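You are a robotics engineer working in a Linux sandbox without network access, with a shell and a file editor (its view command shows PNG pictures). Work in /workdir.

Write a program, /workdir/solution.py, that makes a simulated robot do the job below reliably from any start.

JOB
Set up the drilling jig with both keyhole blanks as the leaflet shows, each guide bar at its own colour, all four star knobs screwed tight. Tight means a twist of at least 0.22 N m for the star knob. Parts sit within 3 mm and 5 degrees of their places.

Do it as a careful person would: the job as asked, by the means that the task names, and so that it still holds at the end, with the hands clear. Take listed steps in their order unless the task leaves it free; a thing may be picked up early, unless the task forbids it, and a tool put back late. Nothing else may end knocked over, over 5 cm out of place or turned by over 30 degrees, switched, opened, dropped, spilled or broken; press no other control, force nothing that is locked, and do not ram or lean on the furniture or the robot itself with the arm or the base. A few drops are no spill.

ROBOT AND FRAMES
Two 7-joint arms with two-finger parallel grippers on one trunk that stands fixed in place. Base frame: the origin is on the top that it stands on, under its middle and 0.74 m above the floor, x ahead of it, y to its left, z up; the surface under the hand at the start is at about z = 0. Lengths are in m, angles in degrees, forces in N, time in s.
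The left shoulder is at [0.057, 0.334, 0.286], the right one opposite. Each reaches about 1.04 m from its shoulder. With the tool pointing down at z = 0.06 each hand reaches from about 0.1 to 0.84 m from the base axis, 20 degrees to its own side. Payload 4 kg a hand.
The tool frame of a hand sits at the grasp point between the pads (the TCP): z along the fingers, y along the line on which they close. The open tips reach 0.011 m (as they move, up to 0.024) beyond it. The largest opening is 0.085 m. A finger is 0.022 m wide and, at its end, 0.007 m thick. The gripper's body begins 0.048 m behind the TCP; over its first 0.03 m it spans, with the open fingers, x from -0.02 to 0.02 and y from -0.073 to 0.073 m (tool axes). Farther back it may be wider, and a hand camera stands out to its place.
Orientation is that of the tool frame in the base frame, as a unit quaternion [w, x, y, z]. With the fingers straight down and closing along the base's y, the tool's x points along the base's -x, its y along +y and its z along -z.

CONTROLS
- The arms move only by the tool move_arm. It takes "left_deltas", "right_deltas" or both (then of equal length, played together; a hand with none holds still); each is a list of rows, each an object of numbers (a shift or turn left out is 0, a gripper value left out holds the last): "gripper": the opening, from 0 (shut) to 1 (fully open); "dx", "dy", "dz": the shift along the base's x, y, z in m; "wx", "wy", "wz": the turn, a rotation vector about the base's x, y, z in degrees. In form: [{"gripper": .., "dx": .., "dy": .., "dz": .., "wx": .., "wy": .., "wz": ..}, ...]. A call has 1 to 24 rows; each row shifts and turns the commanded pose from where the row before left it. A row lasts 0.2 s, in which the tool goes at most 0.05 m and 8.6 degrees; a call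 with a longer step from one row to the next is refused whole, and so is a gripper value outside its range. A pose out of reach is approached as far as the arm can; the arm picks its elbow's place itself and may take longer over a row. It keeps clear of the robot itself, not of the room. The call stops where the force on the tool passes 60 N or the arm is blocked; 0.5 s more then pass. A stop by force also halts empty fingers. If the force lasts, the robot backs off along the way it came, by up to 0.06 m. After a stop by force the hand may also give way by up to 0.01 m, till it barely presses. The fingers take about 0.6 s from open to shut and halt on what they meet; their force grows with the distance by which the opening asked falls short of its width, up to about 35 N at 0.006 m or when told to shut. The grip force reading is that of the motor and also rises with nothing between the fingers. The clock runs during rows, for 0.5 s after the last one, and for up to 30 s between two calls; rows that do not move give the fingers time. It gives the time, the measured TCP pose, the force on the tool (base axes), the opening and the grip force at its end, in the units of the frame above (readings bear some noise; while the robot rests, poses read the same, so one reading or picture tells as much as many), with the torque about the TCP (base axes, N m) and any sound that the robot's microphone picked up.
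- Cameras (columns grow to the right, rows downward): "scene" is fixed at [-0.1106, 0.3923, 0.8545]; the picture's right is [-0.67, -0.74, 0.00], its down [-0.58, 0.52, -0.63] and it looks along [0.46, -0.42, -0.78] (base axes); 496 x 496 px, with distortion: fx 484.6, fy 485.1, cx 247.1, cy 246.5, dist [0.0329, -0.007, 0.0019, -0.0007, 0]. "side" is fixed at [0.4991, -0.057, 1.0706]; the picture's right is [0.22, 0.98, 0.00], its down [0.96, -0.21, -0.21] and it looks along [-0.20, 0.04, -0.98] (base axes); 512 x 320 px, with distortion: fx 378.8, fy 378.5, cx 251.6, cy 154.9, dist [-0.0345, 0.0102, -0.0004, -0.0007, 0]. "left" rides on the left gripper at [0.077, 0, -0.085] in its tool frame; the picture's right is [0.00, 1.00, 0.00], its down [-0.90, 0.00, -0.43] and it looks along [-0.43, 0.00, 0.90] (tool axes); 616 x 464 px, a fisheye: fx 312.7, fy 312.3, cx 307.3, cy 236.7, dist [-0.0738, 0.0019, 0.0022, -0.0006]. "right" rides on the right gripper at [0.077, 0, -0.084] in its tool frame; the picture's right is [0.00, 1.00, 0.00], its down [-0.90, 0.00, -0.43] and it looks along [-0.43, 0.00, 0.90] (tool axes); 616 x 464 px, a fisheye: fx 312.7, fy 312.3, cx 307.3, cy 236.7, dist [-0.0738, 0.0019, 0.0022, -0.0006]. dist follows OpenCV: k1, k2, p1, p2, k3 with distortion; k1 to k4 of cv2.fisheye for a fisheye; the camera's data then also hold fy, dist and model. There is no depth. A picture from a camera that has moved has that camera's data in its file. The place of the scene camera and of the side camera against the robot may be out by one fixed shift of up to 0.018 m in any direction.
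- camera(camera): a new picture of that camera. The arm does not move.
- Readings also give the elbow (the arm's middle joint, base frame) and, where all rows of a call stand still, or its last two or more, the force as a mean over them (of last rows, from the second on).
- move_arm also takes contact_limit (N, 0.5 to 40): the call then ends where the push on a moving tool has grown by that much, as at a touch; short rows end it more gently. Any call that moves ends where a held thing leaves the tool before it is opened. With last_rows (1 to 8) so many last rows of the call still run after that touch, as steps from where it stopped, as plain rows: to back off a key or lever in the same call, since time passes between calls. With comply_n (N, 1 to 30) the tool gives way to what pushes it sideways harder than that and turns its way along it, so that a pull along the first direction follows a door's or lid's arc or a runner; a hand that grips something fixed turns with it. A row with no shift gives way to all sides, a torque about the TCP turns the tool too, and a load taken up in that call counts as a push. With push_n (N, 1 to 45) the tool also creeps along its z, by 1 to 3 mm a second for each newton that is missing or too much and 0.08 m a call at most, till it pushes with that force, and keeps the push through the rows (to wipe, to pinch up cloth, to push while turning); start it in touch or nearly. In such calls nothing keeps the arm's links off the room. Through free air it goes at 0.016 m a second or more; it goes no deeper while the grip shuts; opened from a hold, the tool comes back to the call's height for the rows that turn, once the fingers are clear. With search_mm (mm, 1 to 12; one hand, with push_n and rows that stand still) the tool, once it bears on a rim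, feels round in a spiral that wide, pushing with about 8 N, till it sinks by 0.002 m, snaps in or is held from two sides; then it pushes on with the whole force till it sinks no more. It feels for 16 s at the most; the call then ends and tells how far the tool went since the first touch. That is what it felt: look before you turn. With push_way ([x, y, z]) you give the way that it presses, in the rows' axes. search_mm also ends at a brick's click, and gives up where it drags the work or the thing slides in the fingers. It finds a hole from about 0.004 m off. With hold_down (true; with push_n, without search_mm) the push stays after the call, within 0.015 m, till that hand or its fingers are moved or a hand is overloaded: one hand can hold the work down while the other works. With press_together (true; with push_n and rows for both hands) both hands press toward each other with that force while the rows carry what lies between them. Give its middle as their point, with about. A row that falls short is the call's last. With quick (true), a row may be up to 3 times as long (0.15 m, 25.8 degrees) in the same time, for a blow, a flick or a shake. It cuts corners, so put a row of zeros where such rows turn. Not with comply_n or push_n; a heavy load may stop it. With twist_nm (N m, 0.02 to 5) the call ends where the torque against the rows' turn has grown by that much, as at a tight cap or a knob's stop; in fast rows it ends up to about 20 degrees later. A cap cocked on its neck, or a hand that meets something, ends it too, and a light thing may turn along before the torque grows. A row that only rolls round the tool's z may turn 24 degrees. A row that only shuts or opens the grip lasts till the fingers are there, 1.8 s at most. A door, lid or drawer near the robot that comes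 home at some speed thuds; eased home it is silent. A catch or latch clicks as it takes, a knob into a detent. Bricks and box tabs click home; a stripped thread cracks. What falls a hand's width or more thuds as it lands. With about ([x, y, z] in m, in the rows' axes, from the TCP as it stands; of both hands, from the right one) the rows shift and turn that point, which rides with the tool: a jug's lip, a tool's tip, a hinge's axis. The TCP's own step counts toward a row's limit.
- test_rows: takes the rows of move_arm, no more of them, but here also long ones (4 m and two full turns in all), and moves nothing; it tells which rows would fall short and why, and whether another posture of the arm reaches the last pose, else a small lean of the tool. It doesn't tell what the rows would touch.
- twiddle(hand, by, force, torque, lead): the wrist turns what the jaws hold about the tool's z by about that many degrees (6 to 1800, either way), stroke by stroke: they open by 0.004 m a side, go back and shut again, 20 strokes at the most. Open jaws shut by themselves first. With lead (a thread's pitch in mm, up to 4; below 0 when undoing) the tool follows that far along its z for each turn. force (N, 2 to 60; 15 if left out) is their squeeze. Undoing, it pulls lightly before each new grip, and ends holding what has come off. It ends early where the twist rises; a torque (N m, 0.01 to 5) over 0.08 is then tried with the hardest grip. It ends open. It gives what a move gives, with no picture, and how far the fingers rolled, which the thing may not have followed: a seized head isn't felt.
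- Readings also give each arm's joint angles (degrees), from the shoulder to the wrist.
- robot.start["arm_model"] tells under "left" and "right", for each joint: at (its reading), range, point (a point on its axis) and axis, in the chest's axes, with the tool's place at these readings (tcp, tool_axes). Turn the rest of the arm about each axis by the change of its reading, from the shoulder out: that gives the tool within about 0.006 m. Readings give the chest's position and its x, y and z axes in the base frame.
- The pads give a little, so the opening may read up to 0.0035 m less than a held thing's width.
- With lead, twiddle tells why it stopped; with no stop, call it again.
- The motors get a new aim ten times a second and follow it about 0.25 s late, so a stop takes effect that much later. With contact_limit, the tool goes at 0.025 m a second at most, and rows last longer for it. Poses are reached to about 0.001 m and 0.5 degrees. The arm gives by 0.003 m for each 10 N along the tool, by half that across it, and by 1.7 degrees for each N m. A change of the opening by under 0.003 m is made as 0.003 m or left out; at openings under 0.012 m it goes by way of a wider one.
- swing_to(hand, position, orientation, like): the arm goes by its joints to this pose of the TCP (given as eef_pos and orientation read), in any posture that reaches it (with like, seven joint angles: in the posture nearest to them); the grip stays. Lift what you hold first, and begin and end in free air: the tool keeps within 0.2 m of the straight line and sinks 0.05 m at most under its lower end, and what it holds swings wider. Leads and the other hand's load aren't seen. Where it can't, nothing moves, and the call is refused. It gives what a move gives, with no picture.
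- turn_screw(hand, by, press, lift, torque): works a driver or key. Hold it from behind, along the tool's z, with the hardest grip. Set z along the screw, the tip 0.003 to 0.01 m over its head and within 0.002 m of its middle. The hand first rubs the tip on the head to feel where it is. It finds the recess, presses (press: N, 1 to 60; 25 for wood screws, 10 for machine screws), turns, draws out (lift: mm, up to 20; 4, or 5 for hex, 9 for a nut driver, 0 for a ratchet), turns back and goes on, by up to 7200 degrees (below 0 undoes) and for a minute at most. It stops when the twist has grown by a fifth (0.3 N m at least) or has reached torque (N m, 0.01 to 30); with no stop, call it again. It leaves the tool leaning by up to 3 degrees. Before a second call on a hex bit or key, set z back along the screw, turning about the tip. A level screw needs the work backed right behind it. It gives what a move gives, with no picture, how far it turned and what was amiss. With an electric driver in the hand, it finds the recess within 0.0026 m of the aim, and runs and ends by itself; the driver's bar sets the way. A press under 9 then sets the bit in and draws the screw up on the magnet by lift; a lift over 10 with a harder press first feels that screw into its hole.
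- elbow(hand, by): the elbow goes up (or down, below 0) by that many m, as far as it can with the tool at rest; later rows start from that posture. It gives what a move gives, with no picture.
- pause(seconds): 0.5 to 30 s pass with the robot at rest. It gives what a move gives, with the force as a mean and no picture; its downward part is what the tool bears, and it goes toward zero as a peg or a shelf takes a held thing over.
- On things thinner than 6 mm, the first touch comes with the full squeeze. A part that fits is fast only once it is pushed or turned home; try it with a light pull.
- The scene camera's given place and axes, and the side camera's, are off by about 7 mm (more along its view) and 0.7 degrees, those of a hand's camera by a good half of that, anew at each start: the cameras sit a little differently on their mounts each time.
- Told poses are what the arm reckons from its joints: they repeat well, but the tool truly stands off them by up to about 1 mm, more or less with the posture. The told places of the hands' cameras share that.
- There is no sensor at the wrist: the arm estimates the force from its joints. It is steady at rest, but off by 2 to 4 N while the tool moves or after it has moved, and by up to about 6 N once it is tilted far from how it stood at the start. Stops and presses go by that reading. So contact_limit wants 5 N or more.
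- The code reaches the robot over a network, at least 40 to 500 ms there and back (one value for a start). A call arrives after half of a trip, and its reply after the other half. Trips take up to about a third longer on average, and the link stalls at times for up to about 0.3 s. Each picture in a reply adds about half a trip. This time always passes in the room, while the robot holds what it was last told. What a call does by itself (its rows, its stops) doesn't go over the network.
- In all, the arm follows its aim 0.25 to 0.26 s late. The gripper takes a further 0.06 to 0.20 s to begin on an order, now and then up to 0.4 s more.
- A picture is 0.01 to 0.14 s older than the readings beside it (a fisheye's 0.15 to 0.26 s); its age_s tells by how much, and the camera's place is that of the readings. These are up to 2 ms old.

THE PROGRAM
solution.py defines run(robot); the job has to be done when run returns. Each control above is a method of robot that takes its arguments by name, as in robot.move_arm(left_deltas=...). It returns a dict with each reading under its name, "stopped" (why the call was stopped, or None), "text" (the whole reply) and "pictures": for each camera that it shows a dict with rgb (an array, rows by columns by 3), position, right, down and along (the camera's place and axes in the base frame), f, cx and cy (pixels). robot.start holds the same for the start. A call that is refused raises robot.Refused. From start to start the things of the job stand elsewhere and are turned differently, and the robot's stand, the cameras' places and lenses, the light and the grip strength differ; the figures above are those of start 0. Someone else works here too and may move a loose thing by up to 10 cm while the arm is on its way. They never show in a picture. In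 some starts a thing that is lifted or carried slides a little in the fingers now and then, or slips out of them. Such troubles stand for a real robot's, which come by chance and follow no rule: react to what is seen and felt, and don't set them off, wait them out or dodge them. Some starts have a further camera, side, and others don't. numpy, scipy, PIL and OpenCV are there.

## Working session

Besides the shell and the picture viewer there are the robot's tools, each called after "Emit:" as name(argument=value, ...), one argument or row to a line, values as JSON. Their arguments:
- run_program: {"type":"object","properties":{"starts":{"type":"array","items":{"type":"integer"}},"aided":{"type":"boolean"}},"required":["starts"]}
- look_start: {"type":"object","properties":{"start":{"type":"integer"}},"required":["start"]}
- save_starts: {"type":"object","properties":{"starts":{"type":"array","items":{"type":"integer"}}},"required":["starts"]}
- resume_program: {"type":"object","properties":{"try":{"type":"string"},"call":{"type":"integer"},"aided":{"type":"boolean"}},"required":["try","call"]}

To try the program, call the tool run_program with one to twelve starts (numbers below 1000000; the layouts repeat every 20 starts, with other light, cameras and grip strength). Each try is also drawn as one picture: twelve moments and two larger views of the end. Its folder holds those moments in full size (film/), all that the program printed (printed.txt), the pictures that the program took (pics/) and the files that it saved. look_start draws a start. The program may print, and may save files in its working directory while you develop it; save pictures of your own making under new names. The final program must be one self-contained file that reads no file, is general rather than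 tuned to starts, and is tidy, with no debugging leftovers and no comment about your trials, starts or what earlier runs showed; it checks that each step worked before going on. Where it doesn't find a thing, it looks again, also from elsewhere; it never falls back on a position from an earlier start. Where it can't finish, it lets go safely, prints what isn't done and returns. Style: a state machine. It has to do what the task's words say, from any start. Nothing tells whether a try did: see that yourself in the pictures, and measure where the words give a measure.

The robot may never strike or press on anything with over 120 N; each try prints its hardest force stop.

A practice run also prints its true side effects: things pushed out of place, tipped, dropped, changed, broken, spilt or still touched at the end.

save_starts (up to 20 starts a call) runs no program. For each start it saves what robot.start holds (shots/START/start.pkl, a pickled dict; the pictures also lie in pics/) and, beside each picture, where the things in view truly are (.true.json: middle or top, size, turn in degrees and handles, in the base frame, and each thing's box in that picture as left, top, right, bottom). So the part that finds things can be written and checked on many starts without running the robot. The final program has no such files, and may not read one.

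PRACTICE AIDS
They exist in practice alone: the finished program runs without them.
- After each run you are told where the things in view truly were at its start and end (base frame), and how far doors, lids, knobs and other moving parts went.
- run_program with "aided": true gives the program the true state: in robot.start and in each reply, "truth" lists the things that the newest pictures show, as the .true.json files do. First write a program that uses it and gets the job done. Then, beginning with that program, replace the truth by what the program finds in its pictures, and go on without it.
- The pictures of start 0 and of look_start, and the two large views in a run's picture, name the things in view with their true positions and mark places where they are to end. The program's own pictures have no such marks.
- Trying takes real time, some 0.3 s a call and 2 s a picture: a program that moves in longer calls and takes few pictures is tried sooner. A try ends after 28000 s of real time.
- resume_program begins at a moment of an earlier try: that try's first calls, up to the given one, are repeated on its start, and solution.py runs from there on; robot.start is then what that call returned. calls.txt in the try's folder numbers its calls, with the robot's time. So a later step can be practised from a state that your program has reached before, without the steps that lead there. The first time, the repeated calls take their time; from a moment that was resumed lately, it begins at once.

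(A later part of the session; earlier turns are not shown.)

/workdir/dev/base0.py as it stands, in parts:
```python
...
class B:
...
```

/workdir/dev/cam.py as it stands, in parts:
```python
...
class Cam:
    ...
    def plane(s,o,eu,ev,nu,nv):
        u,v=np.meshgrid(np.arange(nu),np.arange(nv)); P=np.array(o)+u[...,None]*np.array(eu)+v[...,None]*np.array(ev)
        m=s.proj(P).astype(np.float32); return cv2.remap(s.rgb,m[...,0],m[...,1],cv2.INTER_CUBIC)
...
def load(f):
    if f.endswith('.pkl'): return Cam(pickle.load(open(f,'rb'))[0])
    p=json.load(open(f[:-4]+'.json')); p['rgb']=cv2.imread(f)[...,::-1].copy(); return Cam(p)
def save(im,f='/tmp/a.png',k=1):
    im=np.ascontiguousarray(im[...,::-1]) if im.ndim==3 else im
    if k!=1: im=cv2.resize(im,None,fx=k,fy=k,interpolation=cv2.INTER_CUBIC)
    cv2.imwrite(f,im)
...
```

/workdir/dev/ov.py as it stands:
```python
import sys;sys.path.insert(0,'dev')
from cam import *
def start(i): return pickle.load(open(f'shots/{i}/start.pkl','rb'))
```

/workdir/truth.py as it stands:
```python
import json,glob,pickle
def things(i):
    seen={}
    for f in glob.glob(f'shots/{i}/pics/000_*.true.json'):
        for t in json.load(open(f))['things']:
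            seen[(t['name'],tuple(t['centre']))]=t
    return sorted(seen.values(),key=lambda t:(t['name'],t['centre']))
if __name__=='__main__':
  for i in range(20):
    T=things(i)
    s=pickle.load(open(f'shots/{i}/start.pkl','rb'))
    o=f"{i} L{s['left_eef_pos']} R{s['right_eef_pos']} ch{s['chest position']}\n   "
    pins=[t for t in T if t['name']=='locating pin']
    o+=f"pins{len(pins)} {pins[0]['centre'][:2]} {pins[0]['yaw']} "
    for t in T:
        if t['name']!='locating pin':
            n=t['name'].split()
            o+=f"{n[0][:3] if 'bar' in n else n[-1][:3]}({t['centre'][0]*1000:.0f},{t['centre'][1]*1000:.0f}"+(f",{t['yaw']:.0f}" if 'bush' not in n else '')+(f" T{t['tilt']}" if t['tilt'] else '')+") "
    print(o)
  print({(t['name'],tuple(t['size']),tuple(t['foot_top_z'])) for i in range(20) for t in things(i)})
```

```bash
cd /workdir; mkdir -p src; cat > src/1_geometry.py <<'E'
"""Set up the drilling jig as its leaflet shows.

A state machine takes the leaflet's steps in order: locating pins, backing
strips, keyhole blanks, guide bars, drill bushes, star knobs.  Every part is
found with a hand camera, measured again just before it is gripped, lined up
with the jig in a picture that shows both, seated by feel and then checked.

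Lengths are in m and angles in radians; shapes are written in mm.  A pose is a
4 x 4 matrix.  A part's own frame lies in the middle of its underside, z up.
"""
import itertools
from collections import namedtuple
from dataclasses import dataclass, field

import cv2
import numpy as np
from scipy import ndimage, optimize
from scipy.spatial.transform import Rotation

MM = 1e-3
DEG = np.pi / 180
UP = np.array([0.0, 0.0, 1.0])


# ---------------------------------------------------------------- geometry

def pose(position=(0, 0, 0), rotation=np.eye(3)):
    T = np.eye(4)
    T[:3, :3], T[:3, 3] = rotation, position
    return T


def shift(x=0.0, y=0.0, z=0.0):
    return pose((x, y, z))


def turn(x=0.0, y=0.0, z=0.0):
    return pose(rotation=cv2.Rodrigues(np.array([x, y, z], float))[0])


def planar(x, y, yaw=0.0, z=0.0):
    return shift(x, y, z) @ turn(z=yaw)


def inverse(T):
    return pose(-T[:3, :3].T @ T[:3, 3], T[:3, :3].T)


def apply(T, points):
    return np.asarray(points) @ T[:3, :3].T + T[:3, 3]


def nudged(T, step):
    """The pose after a small shift and turn in its own frame."""
    return T @ shift(*step[:3]) @ turn(*step[3:])


def rotation_between(A, B):
    """The rotation vector, in base axes, that takes pose A to pose B."""
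    return Rotation.from_matrix(B[:3, :3] @ A[:3, :3].T).as_rotvec()


def heading(T):
    """The turn of a pose about the vertical, read from its y axis."""
    return np.arctan2(-T[0, 1], T[1, 1])


def wrap(angle, period=2 * np.pi):
    return (angle + period / 2) % period - period / 2


def apart(A, B):
    """The level distance between two poses."""
    return np.hypot(*(A[:2, 3] - B[:2, 3]))


def unit(v):
    return v / (np.linalg.norm(v, axis=-1, keepdims=True) + 1e-12)


class Box:
    """A box, or with `disc` an upright cylinder, for clearance and sight tests."""

    def __init__(self, T, half, disc=False):
        self.T, self.half, self.disc = T, np.asarray(half, float), disc

    @classmethod
    def span(cls, x, y, z, disc=False):
        low, high = np.sort(np.array([x, y, z], float) * MM).T
        return cls(pose((low + high) / 2), (high - low) / 2, disc)

    def at(self, T):
        return Box(T @ self.T, self.half, self.disc)

    def local(self, points):
        return (points - self.T[:3, 3]) @ self.T[:3, :3]

    def distance(self, points):
        q = np.abs(self.local(points))
        if self.disc:
            q = np.stack([np.hypot(q[:, 0], q[:, 1]), q[:, 2]], axis=1) - self.half[1:]
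        else:
            q = q - self.half
        return np.linalg.norm(np.maximum(q, 0), axis=1) + np.minimum(q.max(axis=1), 0)

    def hides(self, eye, points, margin=1 * MM):
        """Which of the points this box covers as seen from `eye`."""
        start = self.local(eye)
        way = self.local(points) - start + 1e-12
        a, b = (-self.half - margin - start) / way, (self.half + margin - start) / way
        enter, leave = np.minimum(a, b).max(axis=-1), np.maximum(a, b).min(axis=-1)
        return (enter < leave) & (enter < 1) & (leave > 0)

    def skin(self, pitch):
        """Points all over the surface, about `pitch` apart."""
        x, y, z = (np.linspace(-1, 1, int(np.ceil(2 * h / pitch)) + 1) for h in self.half)
        grid = np.array(list(itertools.product(x, y, z)))
        grid = grid[np.abs(grid).max(axis=1) == 1]
        if self.disc:
            grid[:, :2] = unit(grid[:, :2]) * np.abs(grid[:, :2]).max(axis=1, keepdims=True)
        return apply(self.T, grid * self.half)


def cylinder(radius, z, x=0.0, y=0.0):
    return Box.span((x - radius, x + radius), (y - radius, y + radius), z, disc=True)


def placed(boxes, T):
    return [box.at(T) for box in boxes]

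E
cat > src/2_models.py <<'E'

# ---------------------------------------------------------------- what things look like

# Directions in RGB along which the inside of an outline exceeds its outside.
RED, BLUE, WOOD = np.array([0.8, -0.45, -0.4]), np.array([-0.75, -0.3, 0.55]), np.array([0.85, 0.4, -0.3])
GOLD, LIGHT = np.array([0.7, 0.3, -0.65]), np.array([0.65, 0.6, 0.45])

# Points along edges, with outward normals, colour steps, and whether a side face can lie beyond.
Edges = namedtuple("Edges", "points normals tones walled")


def joined(*edges):
    return Edges(*(np.concatenate(column) for column in zip(*edges)))


def circle(radius, x=0.0, y=0.0, corners=24):
    angle = np.arange(corners) * 2 * np.pi / corners
    return np.c_[x + radius * np.cos(angle), y + radius * np.sin(angle)]


def rectangle(half_x, half_y, x=0.0, y=0.0):
    return np.array([[-1, -1], [1, -1], [1, 1], [-1, 1]]) * [half_x, half_y] + np.array([x, y], float)


def mirrored(half):
    """The outline whose left half, from +x round to -x, is given."""
    return np.array(half + [(x, -y) for x, y in reversed(half)], float)


def outline_edges(outline, z, tone, walled=False, pitch=4.0):
    """Edges along an anticlockwise outline at height z."""
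    points, normals = [], []
    for a, b in zip(outline, np.roll(outline, -1, axis=0)):
        count = max(1, int(np.linalg.norm(b - a) / pitch))
        points += [np.r_[a + (b - a) * (i + 0.5) / count, z] * MM for i in range(count)]
        normals += [np.cross(np.r_[unit(b - a), 0], UP)] * count
    return Edges(np.array(points), np.array(normals), np.tile(tone, (len(points), 1)),
                 np.full(len(points), walled))


def hole_edges(centres, radius, z, tone=LIGHT):
    return joined(*(outline_edges(circle(radius, x, y), z, -tone) for x, y in centres))


@dataclass(eq=False)
class Kind:
    name: str
    colour: str             # the colour class that marks it
    outline: np.ndarray     # of its top face, mm
    height: float
    period: float           # the turn that maps it on itself, 0 if it is round
    edges: Edges
    solids: list


def prism(name, colour, tone, outline, height, period, *marks, solids=None):
    low, high = outline.min(axis=0), outline.max(axis=0)
    solids = solids or [Box.span((low[0], high[0]), (low[1], high[1]), (0, height))]
    edges = joined(outline_edges(outline, height, tone, walled=True), *marks)
    return Kind(name, colour, outline, height * MM, period, edges, solids)


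# The jig's plate: x points to its red end.
PLATE_TOP = 18.0
ROW = {"red": 47.0, "blue": -47.0}
STUD_Y, STUD_TOP = 82.0, 68.0
STUDS = [(x, side * STUD_Y) for x in ROW.values() for side in (1, -1)]
PIN_HOLES = [(71.45, 56.85), (71.35, 0.0), (71.45, -56.85), (-70.1, 44.6), (-71.9, 0.0), (-70.1, -44.6)]
BUSH_Y = {"red": 45.2, "blue": 37.0}
PATCHES = [(colour, rectangle(21, 22.85, x, side * 85.1)) for colour, x in ROW.items() for side in (1, -1)]
PLATE = prism("plate", "grey", LIGHT, rectangle(97.1, 109.8), PLATE_TOP, 2 * np.pi,
              hole_edges(PIN_HOLES, 4.05, PLATE_TOP),
              *(outline_edges(patch, PLATE_TOP, RED if colour == "red" else BLUE) for colour, patch in PATCHES))
STUD_SOLIDS = [cylinder(4, (PLATE_TOP, STUD_TOP), x, y) for x, y in STUDS]

# The block in which the pins stand.
PIN_SEATS = [(x, y) for x in (-18.0, 18.0) for y in (-36.0, 0.0, 36.0)]
PIN_BLOCK = prism("pin block", "wood", WOOD, rectangle(34, 52), 16, np.pi)

# The leaflet leans back from its foot, which is the y axis of its frame.
LEAFLET_HALF = 215.0
LEAFLET_SOLID = Box.span((0, 330), (-LEAFLET_HALF, LEAFLET_HALF), (-150, 0)).at(turn(y=-61 * DEG))

STUD_HOLES = [(0, STUD_Y), (0, -STUD_Y)]
PIN = prism("locating pin", "grey", LIGHT, circle(4), 46, 0, solids=[cylinder(4, (0, 46))])
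STRIP = prism("backing strip", "wood", WOOD, rectangle(15, 95.1), 10, np.pi, hole_edges(STUD_HOLES, 4.5, 10))
KEYHOLE = mirrored([(19.4, 2), (17.7, 6.1), (14.1, 9.7), (10, 11.3), (6, 11.3), (2, 9.9), (-4.5, 6.05),
                    (-9.5, 6.05), (-9.8, 12), (-22.5, 0.2)])
BLANK = prism("keyhole blank", "wood", WOOD,
              mirrored([(66.2, 36.1), (80, 46), (80, 52.95), (-80, 39), (-80, 28), (-68, 18)]), 10, 2 * np.pi,
              outline_edges(KEYHOLE, 10, -WOOD, pitch=2.5))
BARS = {colour: prism(colour + " guide bar", colour, tone, rectangle(12.1, 95), 29, np.pi,
                      hole_edges(STUD_HOLES, 4.5, 29, unit(tone + LIGHT)),
                      hole_edges([(0, BUSH_Y[colour]), (0, -BUSH_Y[colour])], 5.2, 29, unit(tone + 0.3 * LIGHT)))
        for colour, tone in (("red", RED), ("blue", BLUE))}
BUSH = prism("drill bush", "gold", GOLD, circle(8), 21, 0, solids=[cylinder(5, (0, 9)), cylinder(8, (9, 21))])
STAR = circle(1, corners=48) * (14.3 + 2.0 * np.cos(np.arange(48) * np.pi / 4))[:, None]
KNOB = prism("star knob", "dark", -LIGHT, STAR, 28, np.pi / 3, solids=[cylinder(9, (0, 15)), cylinder(16.3, (15, 28))])


# ---------------------------------------------------------------- the robot's own shape

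FULL_OPENING = 0.085
POINTING_DOWN = turn(y=np.pi)
CAMERA_AT = np.array([0.077, 0.0, -0.085])
TRUNK = [cylinder(50, (0, 100)), Box.span((-124, 70), (-37, 37), (97, 125)),
         cylinder(20, (0, 900)).at(shift(-0.012, 0, 0.115) @ turn(y=-13.4 * DEG))]


def tip_reach(opening):
    """How far the fingertips stand beyond the TCP."""
    return np.sqrt(0.05715 ** 2 - (opening / 2 - 0.0052) ** 2) - 0.0330


def finger_boxes(opening):
    face, tip = opening / 2 / MM, tip_reach(opening) / MM
    links = [(11, (0, 7), (tip - 38, tip)), (11, (7, 14), (tip - 40, tip - 6.5)),
             (15, (-1, 32), (tip - 56, tip - 38)), (20, (-4, min(40, 73 - face)), (-48, tip - 54))]
    return [Box.span((-x, x), side * (face + np.array(y)), z) for x, y, z in links for side in (1, -1)]


PALM = Box.span((-20, 20), (-73, 73), (-100, -48))
HAND_BODY = [PALM, cylinder(40, (-150, -100)), cylinder(47, (-310, -150)),
             Box.span((-58, -30), (-21, 21), (-126, -86)), Box.span((40, 97), (-18, 18), (-128, -80)),
             Box.span((30, 92), (-47, 47), (-185, -133))]

E
cat > src/3_picture.py <<'E'

# ---------------------------------------------------------------- pictures

Fit = namedtuple("Fit", "pose score count")


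def ramp(value, low, high):
    return np.clip((value - low) / (high - low), 0, 1)


class Picture:
    """One picture, with its camera's pose corrected by the mount found in calibration."""

    def __init__(self, data, mount=np.eye(4), hand=()):
        axes = Rotation.from_matrix(np.array([data["right"], data["down"], data["along"]]).T)
        self.told = pose(data["position"], axes.as_matrix())
        self.T = self.told @ mount
        self.focal = np.array([data["f"], data.get("fy", data["f"])])
        self.centre = np.array([data["cx"], data["cy"]])
        self.dist = list(data.get("dist", [])) + [0.0] * 5
        self.fisheye = data.get("model") == "fisheye"
        self.image = cv2.GaussianBlur(np.asarray(data["rgb"], np.float32), (0, 0), 0.7)
        self.hand = list(hand)      # the boxes of the hand that stand in the picture
        self._classes = None

    @property
    def eye(self):
        return self.T[:3, 3]

    def project(self, points):
        x, y, z = np.moveaxis((points - self.eye) @ self.T[:3, :3], -1, 0)
        k = self.dist
        if self.fisheye:
            r = np.hypot(x, y) + 1e-12
            a = np.arctan2(r, z)
            scale = a * np.polyval([k[3], k[2], k[1], k[0], 1], a * a) / r
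            u, v = x * scale, y * scale
        else:
            x, y = np.clip([x / np.maximum(z, 1e-3), y / np.maximum(z, 1e-3)], -1.5, 1.5)
            r2 = x * x + y * y
            scale = np.polyval([k[4], k[1], k[0], 1], r2)
            u = x * scale + 2 * k[2] * x * y + k[3] * (r2 + 2 * x * x)
            v = y * scale + 2 * k[3] * x * y + k[2] * (r2 + 2 * y * y)
        return np.stack([u, v], axis=-1) * self.focal + self.centre

    def shows(self, points, blockers=()):
        """Which points lie in the picture and are covered neither by the hand nor by `blockers`."""
        pixel = self.project(points)
        size = np.array(self.image.shape[1::-1])
        seen = ((pixel > 3) & (pixel < size - 4)).all(axis=-1)
        if self.fisheye:
            seen &= np.linalg.norm((pixel - self.centre) / self.focal, axis=-1) < 0.94
        for box in self.hand + list(blockers):
            seen &= ~box.hides(self.eye, points)
        return seen

    def sample(self, image, pixels):
        pixels = pixels.astype(np.float32)
        return cv2.remap(image, pixels[..., 0], pixels[..., 1], cv2.INTER_LINEAR, borderMode=cv2.BORDER_REPLICATE)

    def classes(self):
        """How much each pixel belongs to each colour class, judged against the colour of the mat."""
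        if self._classes is None:
            log = np.log(self.image + 6)
            red, blue = log[..., 0] - log[..., 1], log[..., 2] - log[..., 1]
            light = log.mean(axis=2)
            lit = light > np.percentile(light, 35)
            low, high = np.percentile((blue - red)[lit], (65, 90))
            mat = lit & (blue - red >= low) & (blue - red <= high)
            red, blue, light = (channel - np.median(channel[mat]) for channel in (red, blue, light))
            warm = red - blue
            self._classes = {
                "red": ramp(red, 0.55, 0.85),
                "blue": ramp(-warm, 0.2, 0.4),
                "wood": ramp(warm, 0.42, 0.6) * ramp(-red, -0.75, -0.6),
                "gold": ramp(-blue, 0.65, 0.95) * ramp(-red, -0.9, -0.7),
                "paper": ramp(light, 0.25, 0.5) * ramp(-warm, -0.65, -0.5) * ramp(warm, 0.08, 0.18),
                "light": light,
                "warm": warm,
            }
        return self._classes

    def find_edges(self, edges, T, reach, blockers=()):
        """For the model's edge points in view: those points, the pixel of the nearby edge, its normal, and whether there is one."""
        points, normals = apply(T, edges.points), edges.normals @ T[:3, :3].T
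        facing = (normals * unit(self.eye - points)).sum(axis=1) > 0.03
        use = self.shows(points, blockers) & ~(edges.walled & facing)
        points, normals = points[use], normals[use]
        if not use.any():
            return points, points[:, :2], points[:, :2], use[use]
        pixel = self.project(points)
        along = self.project(points + MM * np.cross(T[:3, 2], normals)) - pixel
        across = unit(along[:, ::-1] * [1, -1])
        across *= np.sign(((self.project(points + MM * normals) - pixel) * across).sum(axis=1))[:, None]
        steps = np.arange(-reach - 1.5, reach + 1.51, 0.5)
        profile = self.sample(self.image, pixel[:, None] + steps[:, None] * across[:, None])
        profile = (profile * edges.tones[use][:, None]).sum(axis=2)
        drop, steps = profile[:, :-4] - profile[:, 4:], steps[2:-2]
        best = (drop * (1 - 0.4 * (steps / steps[-1]) ** 2))[:, 1:-1].argmax(axis=1) + 1
        before, peak, after = (drop[np.arange(len(best)), best + i] for i in (-1, 0, 1))
        offset = steps[best] + 0.25 * (before - after) / np.minimum(before - 2 * peak + after, -1e-6)
        found = (peak > 4) & (np.abs(offset - steps[best]) < 0.6)
        return edges.points[use], pixel + np.where(found, offset, 0)[:, None] * across, across, found

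    def misfit(self, marks, T):
        points, pixel, across, found = marks
        return ((self.project(apply(T, points)) - pixel) * across).sum(axis=1)[found]

    def fit(self, edges, start, spread, reaches=(7, 4, 2, 2), blockers=()):
        """Move a model from `start` on to the edges in the picture; `spread` says how freely in each direction."""
        spread, step = np.asarray(spread, float), np.zeros(6)
        for reach in reaches:
            marks = self.find_edges(edges, nudged(start, step), reach, blockers)
            if marks[3].sum() < 6:
                return Fit(start, 0.0, len(marks[3]))
            slope = np.stack([self.misfit(marks, nudged(start, step + 1e-5 * axis)) for axis in np.eye(6)], axis=1)
            error = self.misfit(marks, nudged(start, step))
            slope = (slope - error[:, None]) / 1e-5
            change = np.zeros(6)
            for _ in range(6):
                weight = 2.0 / (1 + ((error + slope @ change) / max(0.4, reach / 4)) ** 2)
                change = np.linalg.solve((slope.T * weight) @ slope + np.diag(spread ** -2),
                                         -(slope.T * weight) @ error - step / spread ** 2)
            step += change
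        good = np.abs(self.misfit(marks, nudged(start, step))) < 1.0
        return Fit(nudged(start, step), good.sum() / len(marks[3]), len(marks[3]))


class Grid:
    """A level, square lattice of points; index (i, j) runs along the base's x and y."""

    def __init__(self, centre, half, pitch):
        self.pitch, count = pitch, int(half / pitch)
        self.corner = np.asarray(centre[:2]) - count * pitch
        line = np.arange(2 * count + 1) * pitch
        self.xy = self.corner + np.stack(np.meshgrid(line, line, indexing="ij"), axis=-1)

    def points(self, z):
        return np.dstack([self.xy, np.full(self.xy.shape[:2], z)])

    def lay(self, picture, z, *colours):
        """The picture's colour classes as they fall on the plane at height z, then where it shows that plane."""
        points = self.points(z)
        pixels = picture.project(points)
        return [picture.sample(picture.classes()[colour], pixels) for colour in colours] + [picture.shows(points)]

    def stencil(self, outlines, yaw, half):
        """A kernel that is 1 inside the turned outlines."""
        count = int(half * MM / self.pitch) + 1
        kernel = np.zeros((2 * count + 1,) * 2, np.uint8)
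        for outline in outlines:
            corners = outline @ turn(z=yaw)[:2, :2].T * MM / self.pitch + count
            cv2.fillPoly(kernel, [np.round(corners[:, ::-1] * 16).astype(np.int32)], 1, shift=4)
        return kernel.astype(np.float32)

    def match(self, layers, period, step=5 * DEG):
        """Slide and turn a pattern over the lattice; gives the best score and turn at each point.

        Each layer is a map of +1, -1 or 0 (unseen), the outlines where it should be +1, and those where it should be -1.
        """
        half = max(np.linalg.norm(outline, axis=1).max() for _, on, off in layers for outline in on + off)
        yaws = np.arange(0, period - 1e-6, step) if period else np.zeros(1)
        scores = []
        for yaw in yaws:
            score = 0
            for signs, on, off in layers:
                inside = self.stencil(on, yaw, half)
                outside = self.stencil(off, yaw, half) * (1 - inside)
                kernel = inside / inside.sum() - outside / outside.sum()
                score = score + cv2.filter2D(signs, -1, kernel, borderType=cv2.BORDER_CONSTANT)
            scores.append(score / (2 * len(layers)))
        return np.max(scores, axis=0), yaws[np.argmax(scores, axis=0)]

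    def peaks(self, score, yaw, least, spacing):
        """Scores and poses of the local maxima, best first."""
        tops = np.argwhere((score > least) & (score == ndimage.maximum_filter(score, 5)))
        kept = []
        for i, j in sorted(tops, key=lambda top: -score[tuple(top)]):
            T = planar(*self.xy[i, j], yaw[i, j])
            if all(apart(T, other) > spacing for _, other in kept):
                kept.append((float(score[i, j]), T))
        return kept


def signed(share, seen):
    return ((2 * share - 1) * seen).astype(np.float32)


def spot_plate(pictures, grid):
    """The plate's rough pose, from its red and blue patches, or None."""
    laid = [grid.lay(picture, PLATE_TOP * MM, "red", "blue") for picture in pictures]
    views = np.maximum(sum(seen.astype(float) for _, _, seen in laid), 1)
    layers = []
    for k, colour in enumerate(ROW):
        signs = (sum(signed(maps[k], maps[2]) for maps in laid) / views).astype(np.float32)
        layers.append((signs, [patch for c, patch in PATCHES if c == colour], [rectangle(45, 130, ROW[colour])]))
    found = grid.peaks(*grid.match(layers, 2 * np.pi), 0.3, 0.1)
    return found[0][1] if found else None

E
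cat > dev/t1.py <<'E'
import sys,time;sys.path.insert(0,'dev')
from ov import start
import truth
exec(''.join(open(f'src/{n}.py').read() for n in ['1_geometry','2_models','3_picture']))
for i in range(20):
    s=start(i); t=time.time()
    pics=[Picture(p) for p in s['pictures'].values()]
    g=Grid((0.3,0),0.8,0.004); 
    T=spot_plate(pics,g)
    pins=np.mean([t_['centre'] for t_ in truth.things(i) if t_['name']=='locating pin'],0)
    print(i,np.round(T[:2,3],3),round(heading(T)/DEG),np.round(apply(inverse(T),pins)[:2],3),round(time.time()-t,1))
E
PYTHONPATH=. python3 dev/t1.py
```

```text
Traceback (most recent call last):
  File "/workdir/dev/t1.py", line 2, in <module>
    from ov import start
  File "/workdir/dev/ov.py", line 2, in <module>
    from cam import *
  File "/workdir/dev/cam.py", line 1, in <module>
    import numpy as np, cv2, pickle, json
ModuleNotFoundError: No module named 'cv2'
```

```bash
cd /workdir; echo $PYTHONPATH; cp truth.py dev/; python3 dev/t1.py
```

```text
0 [ 0.312 -0.012] 0 [0.168 0.087] 1.8
1 [0.264 0.036] 0 [0.166 0.089] 1.6
2 [0.316 0.092] 0 [0.164 0.083] 1.7
3 [0.312 0.084] 0 [0.168 0.091] 1.6
4 [ 0.268 -0.012] 0 [0.162 0.087] 1.7Traceback (most recent call last):
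  File "/workdir/dev/t1.py", line 11, in <module>
    print(i,np.round(T[:2,3],3),round(heading(T)/DEG),np.round(apply(inverse(T),pins)[:2],3),round(time.time()-t,1))
                     ~^^^^^^
TypeError: 'NoneType' object is not subscriptable
```

```bash
cd /workdir; cat > dev/lib.py <<'E'
import sys,time,glob,json,pickle,os;sys.path.insert(0,'dev')
from cam import save,grid as tile
import truth
def start(i): return pickle.load(open(f'shots/{i}/start.pkl','rb'))
exec(''.join(open(f).read() for f in sorted(glob.glob('src/*.py'))))
np.set_printoptions(suppress=True,precision=3,linewidth=170)
def data(f):
    p=json.load(open(f[:-4]+'.json')); p['rgb']=cv2.imread(f)[...,::-1].copy(); return p
def clsim(p):
    c=p.classes(); im=np.zeros(p.image.shape,np.float32)+np.clip(60+50*c['light'],0,255)[...,None]
    for k,col in dict(paper=(255,255,255),wood=(160,110,60),red=(255,0,0),blue=(0,60,255),gold=(255,255,0)).items():
        im=im*(1-c[k][...,None])+c[k][...,None]*np.array(col)
    return im.astype(np.uint8)
E
cat > dev/t1.py <<'E'
from lib import *
s=start(5); pics=[Picture(p) for p in s['pictures'].values()]
save(tile([cv2.resize(x,None,fx=.65,fy=.65,interpolation=cv2.INTER_AREA) for x in [p.image.astype(np.uint8) for p in pics]+[clsim(p) for p in pics]],4))
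E
python3 dev/t1.py
```

```text
(no output)
```

View /tmp/a.png

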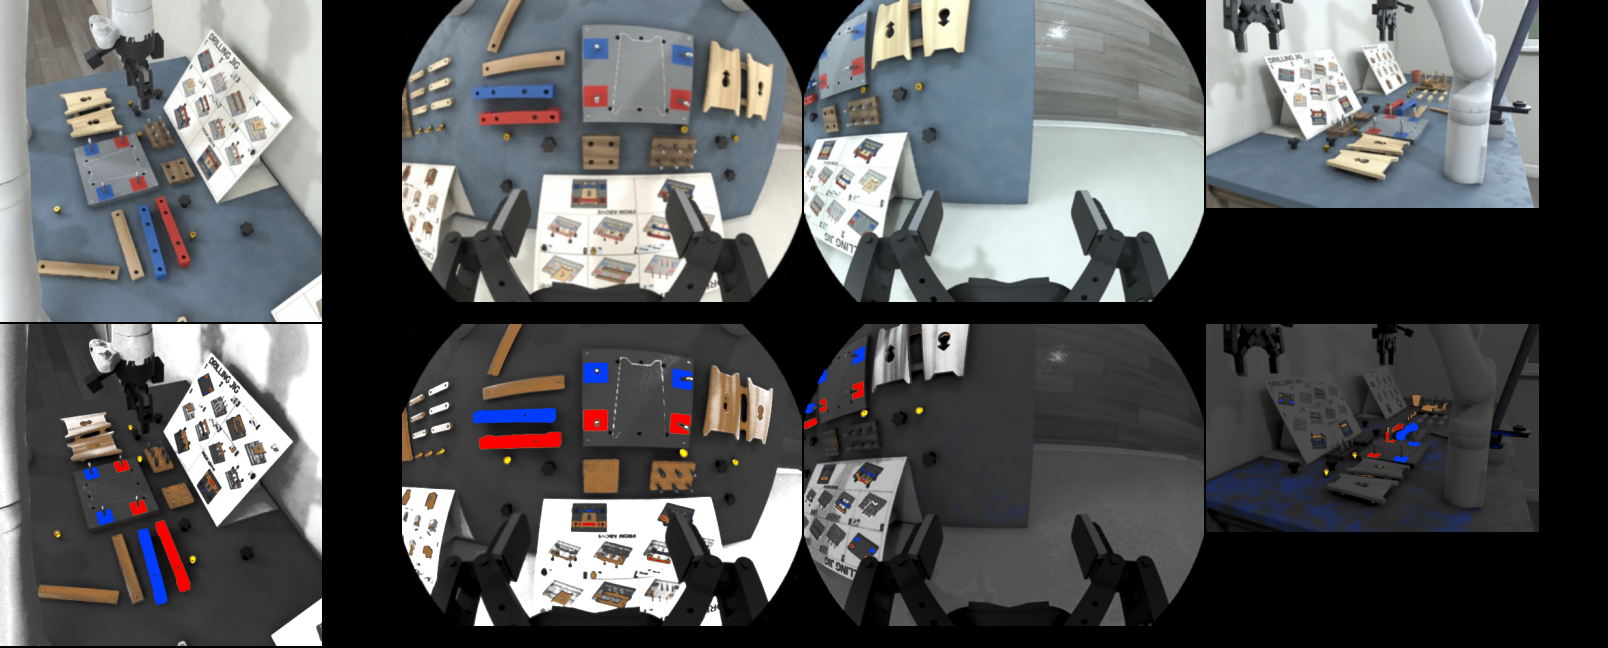

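```bash
cd /workdir; cat > dev/t2.py <<'E'
from lib import *
def chroma(p,P):
    P=np.array(P,float); ok=p.shows(P)
    if not ok.any(): return '   -   '
    v=np.log(p.sample(cv2.blur(p.image,(3,3)),p.project(P[ok])[None])[0]+6); v=np.median(v,0); return f'({v[0]-v[1]:+.2f},{v[2]-v[1]:+.2f},{v.mean():.1f})'
for f in sorted(glob.glob('runs/004_start0/pics/*right.png'))[::3]:
    p=Picture(data(f)); print(chroma(p,[[.315,-.01,.018],[.33,0,.018],[.3,-.02,.018]]),chroma(p,[[.5,-.24,0],[.52,-.14,0],[.46,-.26,0]]),chroma(p,[[.45,-.01,0],[.5,-.01,0],[.52,-.01,0]]))
print('plate mat redpatch bluepatch strip blank bluebar block')
for i in range(20):
    s=start(i); th=truth.things(i); p=Picture(s['pictures']['right'])
    pins=np.mean([t['centre'] for t in th if t['name']=='locating pin'],0); yaw=([t for t in th if t['name']=='locating pin'][0]['yaw']+90)*DEG
    T=planar(*pins[:2],yaw)@shift(-.1665,-.085)
    g=lambda n,dz,d=0:[np.array(t['centre'])+[0,d,dz] for t in th if t['name']==n]
    print(i,chroma(p,apply(T,[[0,0,.018],[.02,.01,.018],[-.02,0,.018]])),chroma(p,apply(T,[[.16,0,0],[.19,0,0],[-.13,-.05,0],[.19,-.14,0],[-.13,.05,0]])),chroma(p,apply(T,[[.035,-.073,.018]])),chroma(p,apply(T,[[-.035,-.073,.018]])),chroma(p,g('backing strip',.005)),chroma(p,g('keyhole blank',.005,-.025)),chroma(p,g('blue guide bar',.015)),chroma(p,apply(T,[[.166,-.075,.016]])))
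E
python3 dev/t2.py
```

```text
(+0.02,-0.04,5.0) (-0.05,+0.04,4.7) (-0.06,+0.04,4.6)
   -       -       -   
   -       -    (-0.06,+0.02,4.5)
(+0.02,-0.03,4.8) (-0.03,+0.02,4.5) (-0.06,+0.03,4.5)
(+0.02,-0.04,5.1) (-0.05,+0.03,4.6) (-0.05,+0.03,4.6)
   -    (-0.06,+0.03,4.5)    -   
(+0.01,-0.04,4.9) (-0.06,+0.04,4.6) (-0.06,+0.03,4.6)
(+0.01,-0.05,4.9) (+0.22,-0.26,4.5) (-0.05,+0.01,4.4)
plate mat redpatch bluepatch strip blank bluebar block
0 (+0.02,-0.04,5.0) (-0.05,+0.03,4.6) (+0.94,-0.14,4.6) (-0.37,+0.42,4.7) (+0.22,-0.32,5.0) (+0.15,-0.27,5.3) (-0.32,+0.39,4.8) (+0.23,-0.28,4.7)
1 (-0.02,-0.06,4.9) (-0.08,-0.01,4.5) (+1.00,-0.17,4.5) (-0.45,+0.42,4.5) (+0.21,-0.33,4.8) (+0.10,-0.29,5.4) (-0.39,+0.40,4.7) (+0.19,-0.30,4.6)
2 (+0.01,-0.06,5.0) (-0.05,-0.00,4.6) (+0.98,-0.18,4.6) (-0.38,+0.41,4.6) (+0.23,-0.32,5.0) (+0.12,-0.27,5.3) (-0.31,+0.37,4.8) (+0.21,-0.31,4.8)
3 (-0.04,-0.06,4.9) (-0.13,+0.02,4.4) (+0.99,-0.16,4.4) (-0.46,+0.42,4.6) (+0.19,-0.34,4.7) (+0.09,-0.26,5.2) (-0.39,+0.38,4.5) (+0.17,-0.30,4.5)
4 (-0.06,-0.01,4.9) (-0.14,+0.09,4.5) (+0.93,-0.10,4.4)    -       -    (+0.06,-0.22,5.2) (-0.40,+0.43,4.5) (+0.14,-0.23,4.7)
5 (-0.03,+0.01,5.1) (-0.11,+0.08,4.6) (+1.00,-0.09,4.6) (-0.45,+0.47,4.7) (+0.18,-0.26,5.0) (+0.09,-0.21,5.4) (-0.41,+0.44,4.8) (+0.17,-0.23,4.9)
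6 (-0.01,-0.05,5.1) (-0.08,+0.02,4.6) (+0.88,-0.14,4.7)    -       -    (+0.11,-0.26,5.3)    -    (+0.20,-0.30,4.8)
7 (-0.03,+0.00,5.0) (-0.11,+0.08,4.5) (+0.39,-0.04,5.0) (-0.36,+0.42,4.8) (+0.18,-0.28,5.0) (+0.10,-0.23,5.2) (-0.34,+0.42,4.7) (+0.18,-0.23,4.6)
8 (-0.02,-0.03,5.2) (-0.11,+0.04,4.8) (+0.90,-0.12,4.8) (-0.35,+0.39,4.9) (+0.18,-0.30,5.0) (+0.03,-0.24,5.4) (-0.32,+0.36,4.7) (+0.18,-0.26,4.9)
9 (-0.10,+0.04,4.8) (-0.17,+0.11,4.4) (+0.93,-0.07,4.3) (-0.49,+0.50,4.5) (+0.12,-0.24,4.8) (+0.05,-0.20,5.1) (-0.43,+0.46,4.4) (+0.12,-0.20,4.5)
10 (-0.05,-0.03,4.6) (-0.12,+0.03,4.1) (+1.00,-0.17,4.1) (-0.51,+0.47,4.1) (+0.16,-0.28,4.7) (+0.09,-0.25,5.1) (-0.42,+0.42,4.2) (+0.16,-0.27,4.3)
11 (+0.06,-0.12,4.7) (-0.07,+0.01,4.1) (+1.01,-0.20,4.1) (-0.46,+0.38,4.5) (+0.27,-0.40,4.6) (+0.18,-0.35,5.0) (-0.31,+0.33,4.1) (+0.22,-0.32,4.2)
12 (-0.04,-0.02,4.8) (-0.12,+0.06,4.6) (+0.88,-0.10,4.5)    -    (+0.17,-0.28,4.9) (+0.11,-0.25,5.2) (-0.30,+0.36,4.8) (+0.17,-0.26,4.8)
13 (-0.05,-0.03,4.7) (-0.13,+0.04,4.4) (+1.02,-0.14,4.3) (-0.50,+0.47,4.4) (+0.16,-0.29,4.6) (+0.07,-0.22,5.2) (-0.45,+0.45,4.5) (+0.16,-0.26,4.5)
14 (-0.03,-0.03,4.8) (-0.10,+0.04,4.4) (+1.03,-0.15,4.4) (-0.47,+0.45,4.5) (+0.18,-0.29,4.8) (+0.11,-0.25,5.2) (-0.41,+0.43,4.6) (+0.18,-0.27,4.6)
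15 (-0.05,+0.03,4.9) (-0.11,+0.11,4.5) (+0.99,-0.08,4.5) (-0.49,+0.51,4.5) (+0.12,-0.18,5.1) (+0.09,-0.19,5.3) (-0.39,+0.46,4.8) (+0.16,-0.20,4.8)
16 (-0.05,-0.01,4.9) (-0.13,-0.02,4.5) (+0.91,-0.12,4.5) (-0.47,+0.47,4.5) (+0.14,-0.25,4.9) (+0.09,-0.22,5.3) (-0.36,+0.41,4.8) (+0.17,-0.26,4.7)
17 (+0.05,-0.10,4.9) (-0.05,-0.21,4.6) (+1.07,-0.23,4.4) (-0.34,+0.35,4.7) (+0.28,-0.38,4.8) (+0.17,-0.34,5.2) (-0.30,+0.30,4.5) (+0.23,-0.35,4.5)
18 (-0.02,-0.02,4.9) (-0.10,+0.06,4.4) (+0.98,-0.12,4.5) (-0.41,+0.45,4.6) (+0.19,-0.27,5.2) (+0.12,-0.24,5.2) (-0.49,+0.45,4.8) (+0.18,-0.26,4.5)
19 (-0.07,-0.05,4.9) (-0.13,+0.00,4.8) (+1.14,-0.24,4.6) (-0.61,+0.43,4.7) (+0.13,-0.32,4.8) (+0.07,-0.28,5.3) (-0.59,+0.41,4.8) (+0.16,-0.33,4.9)
```

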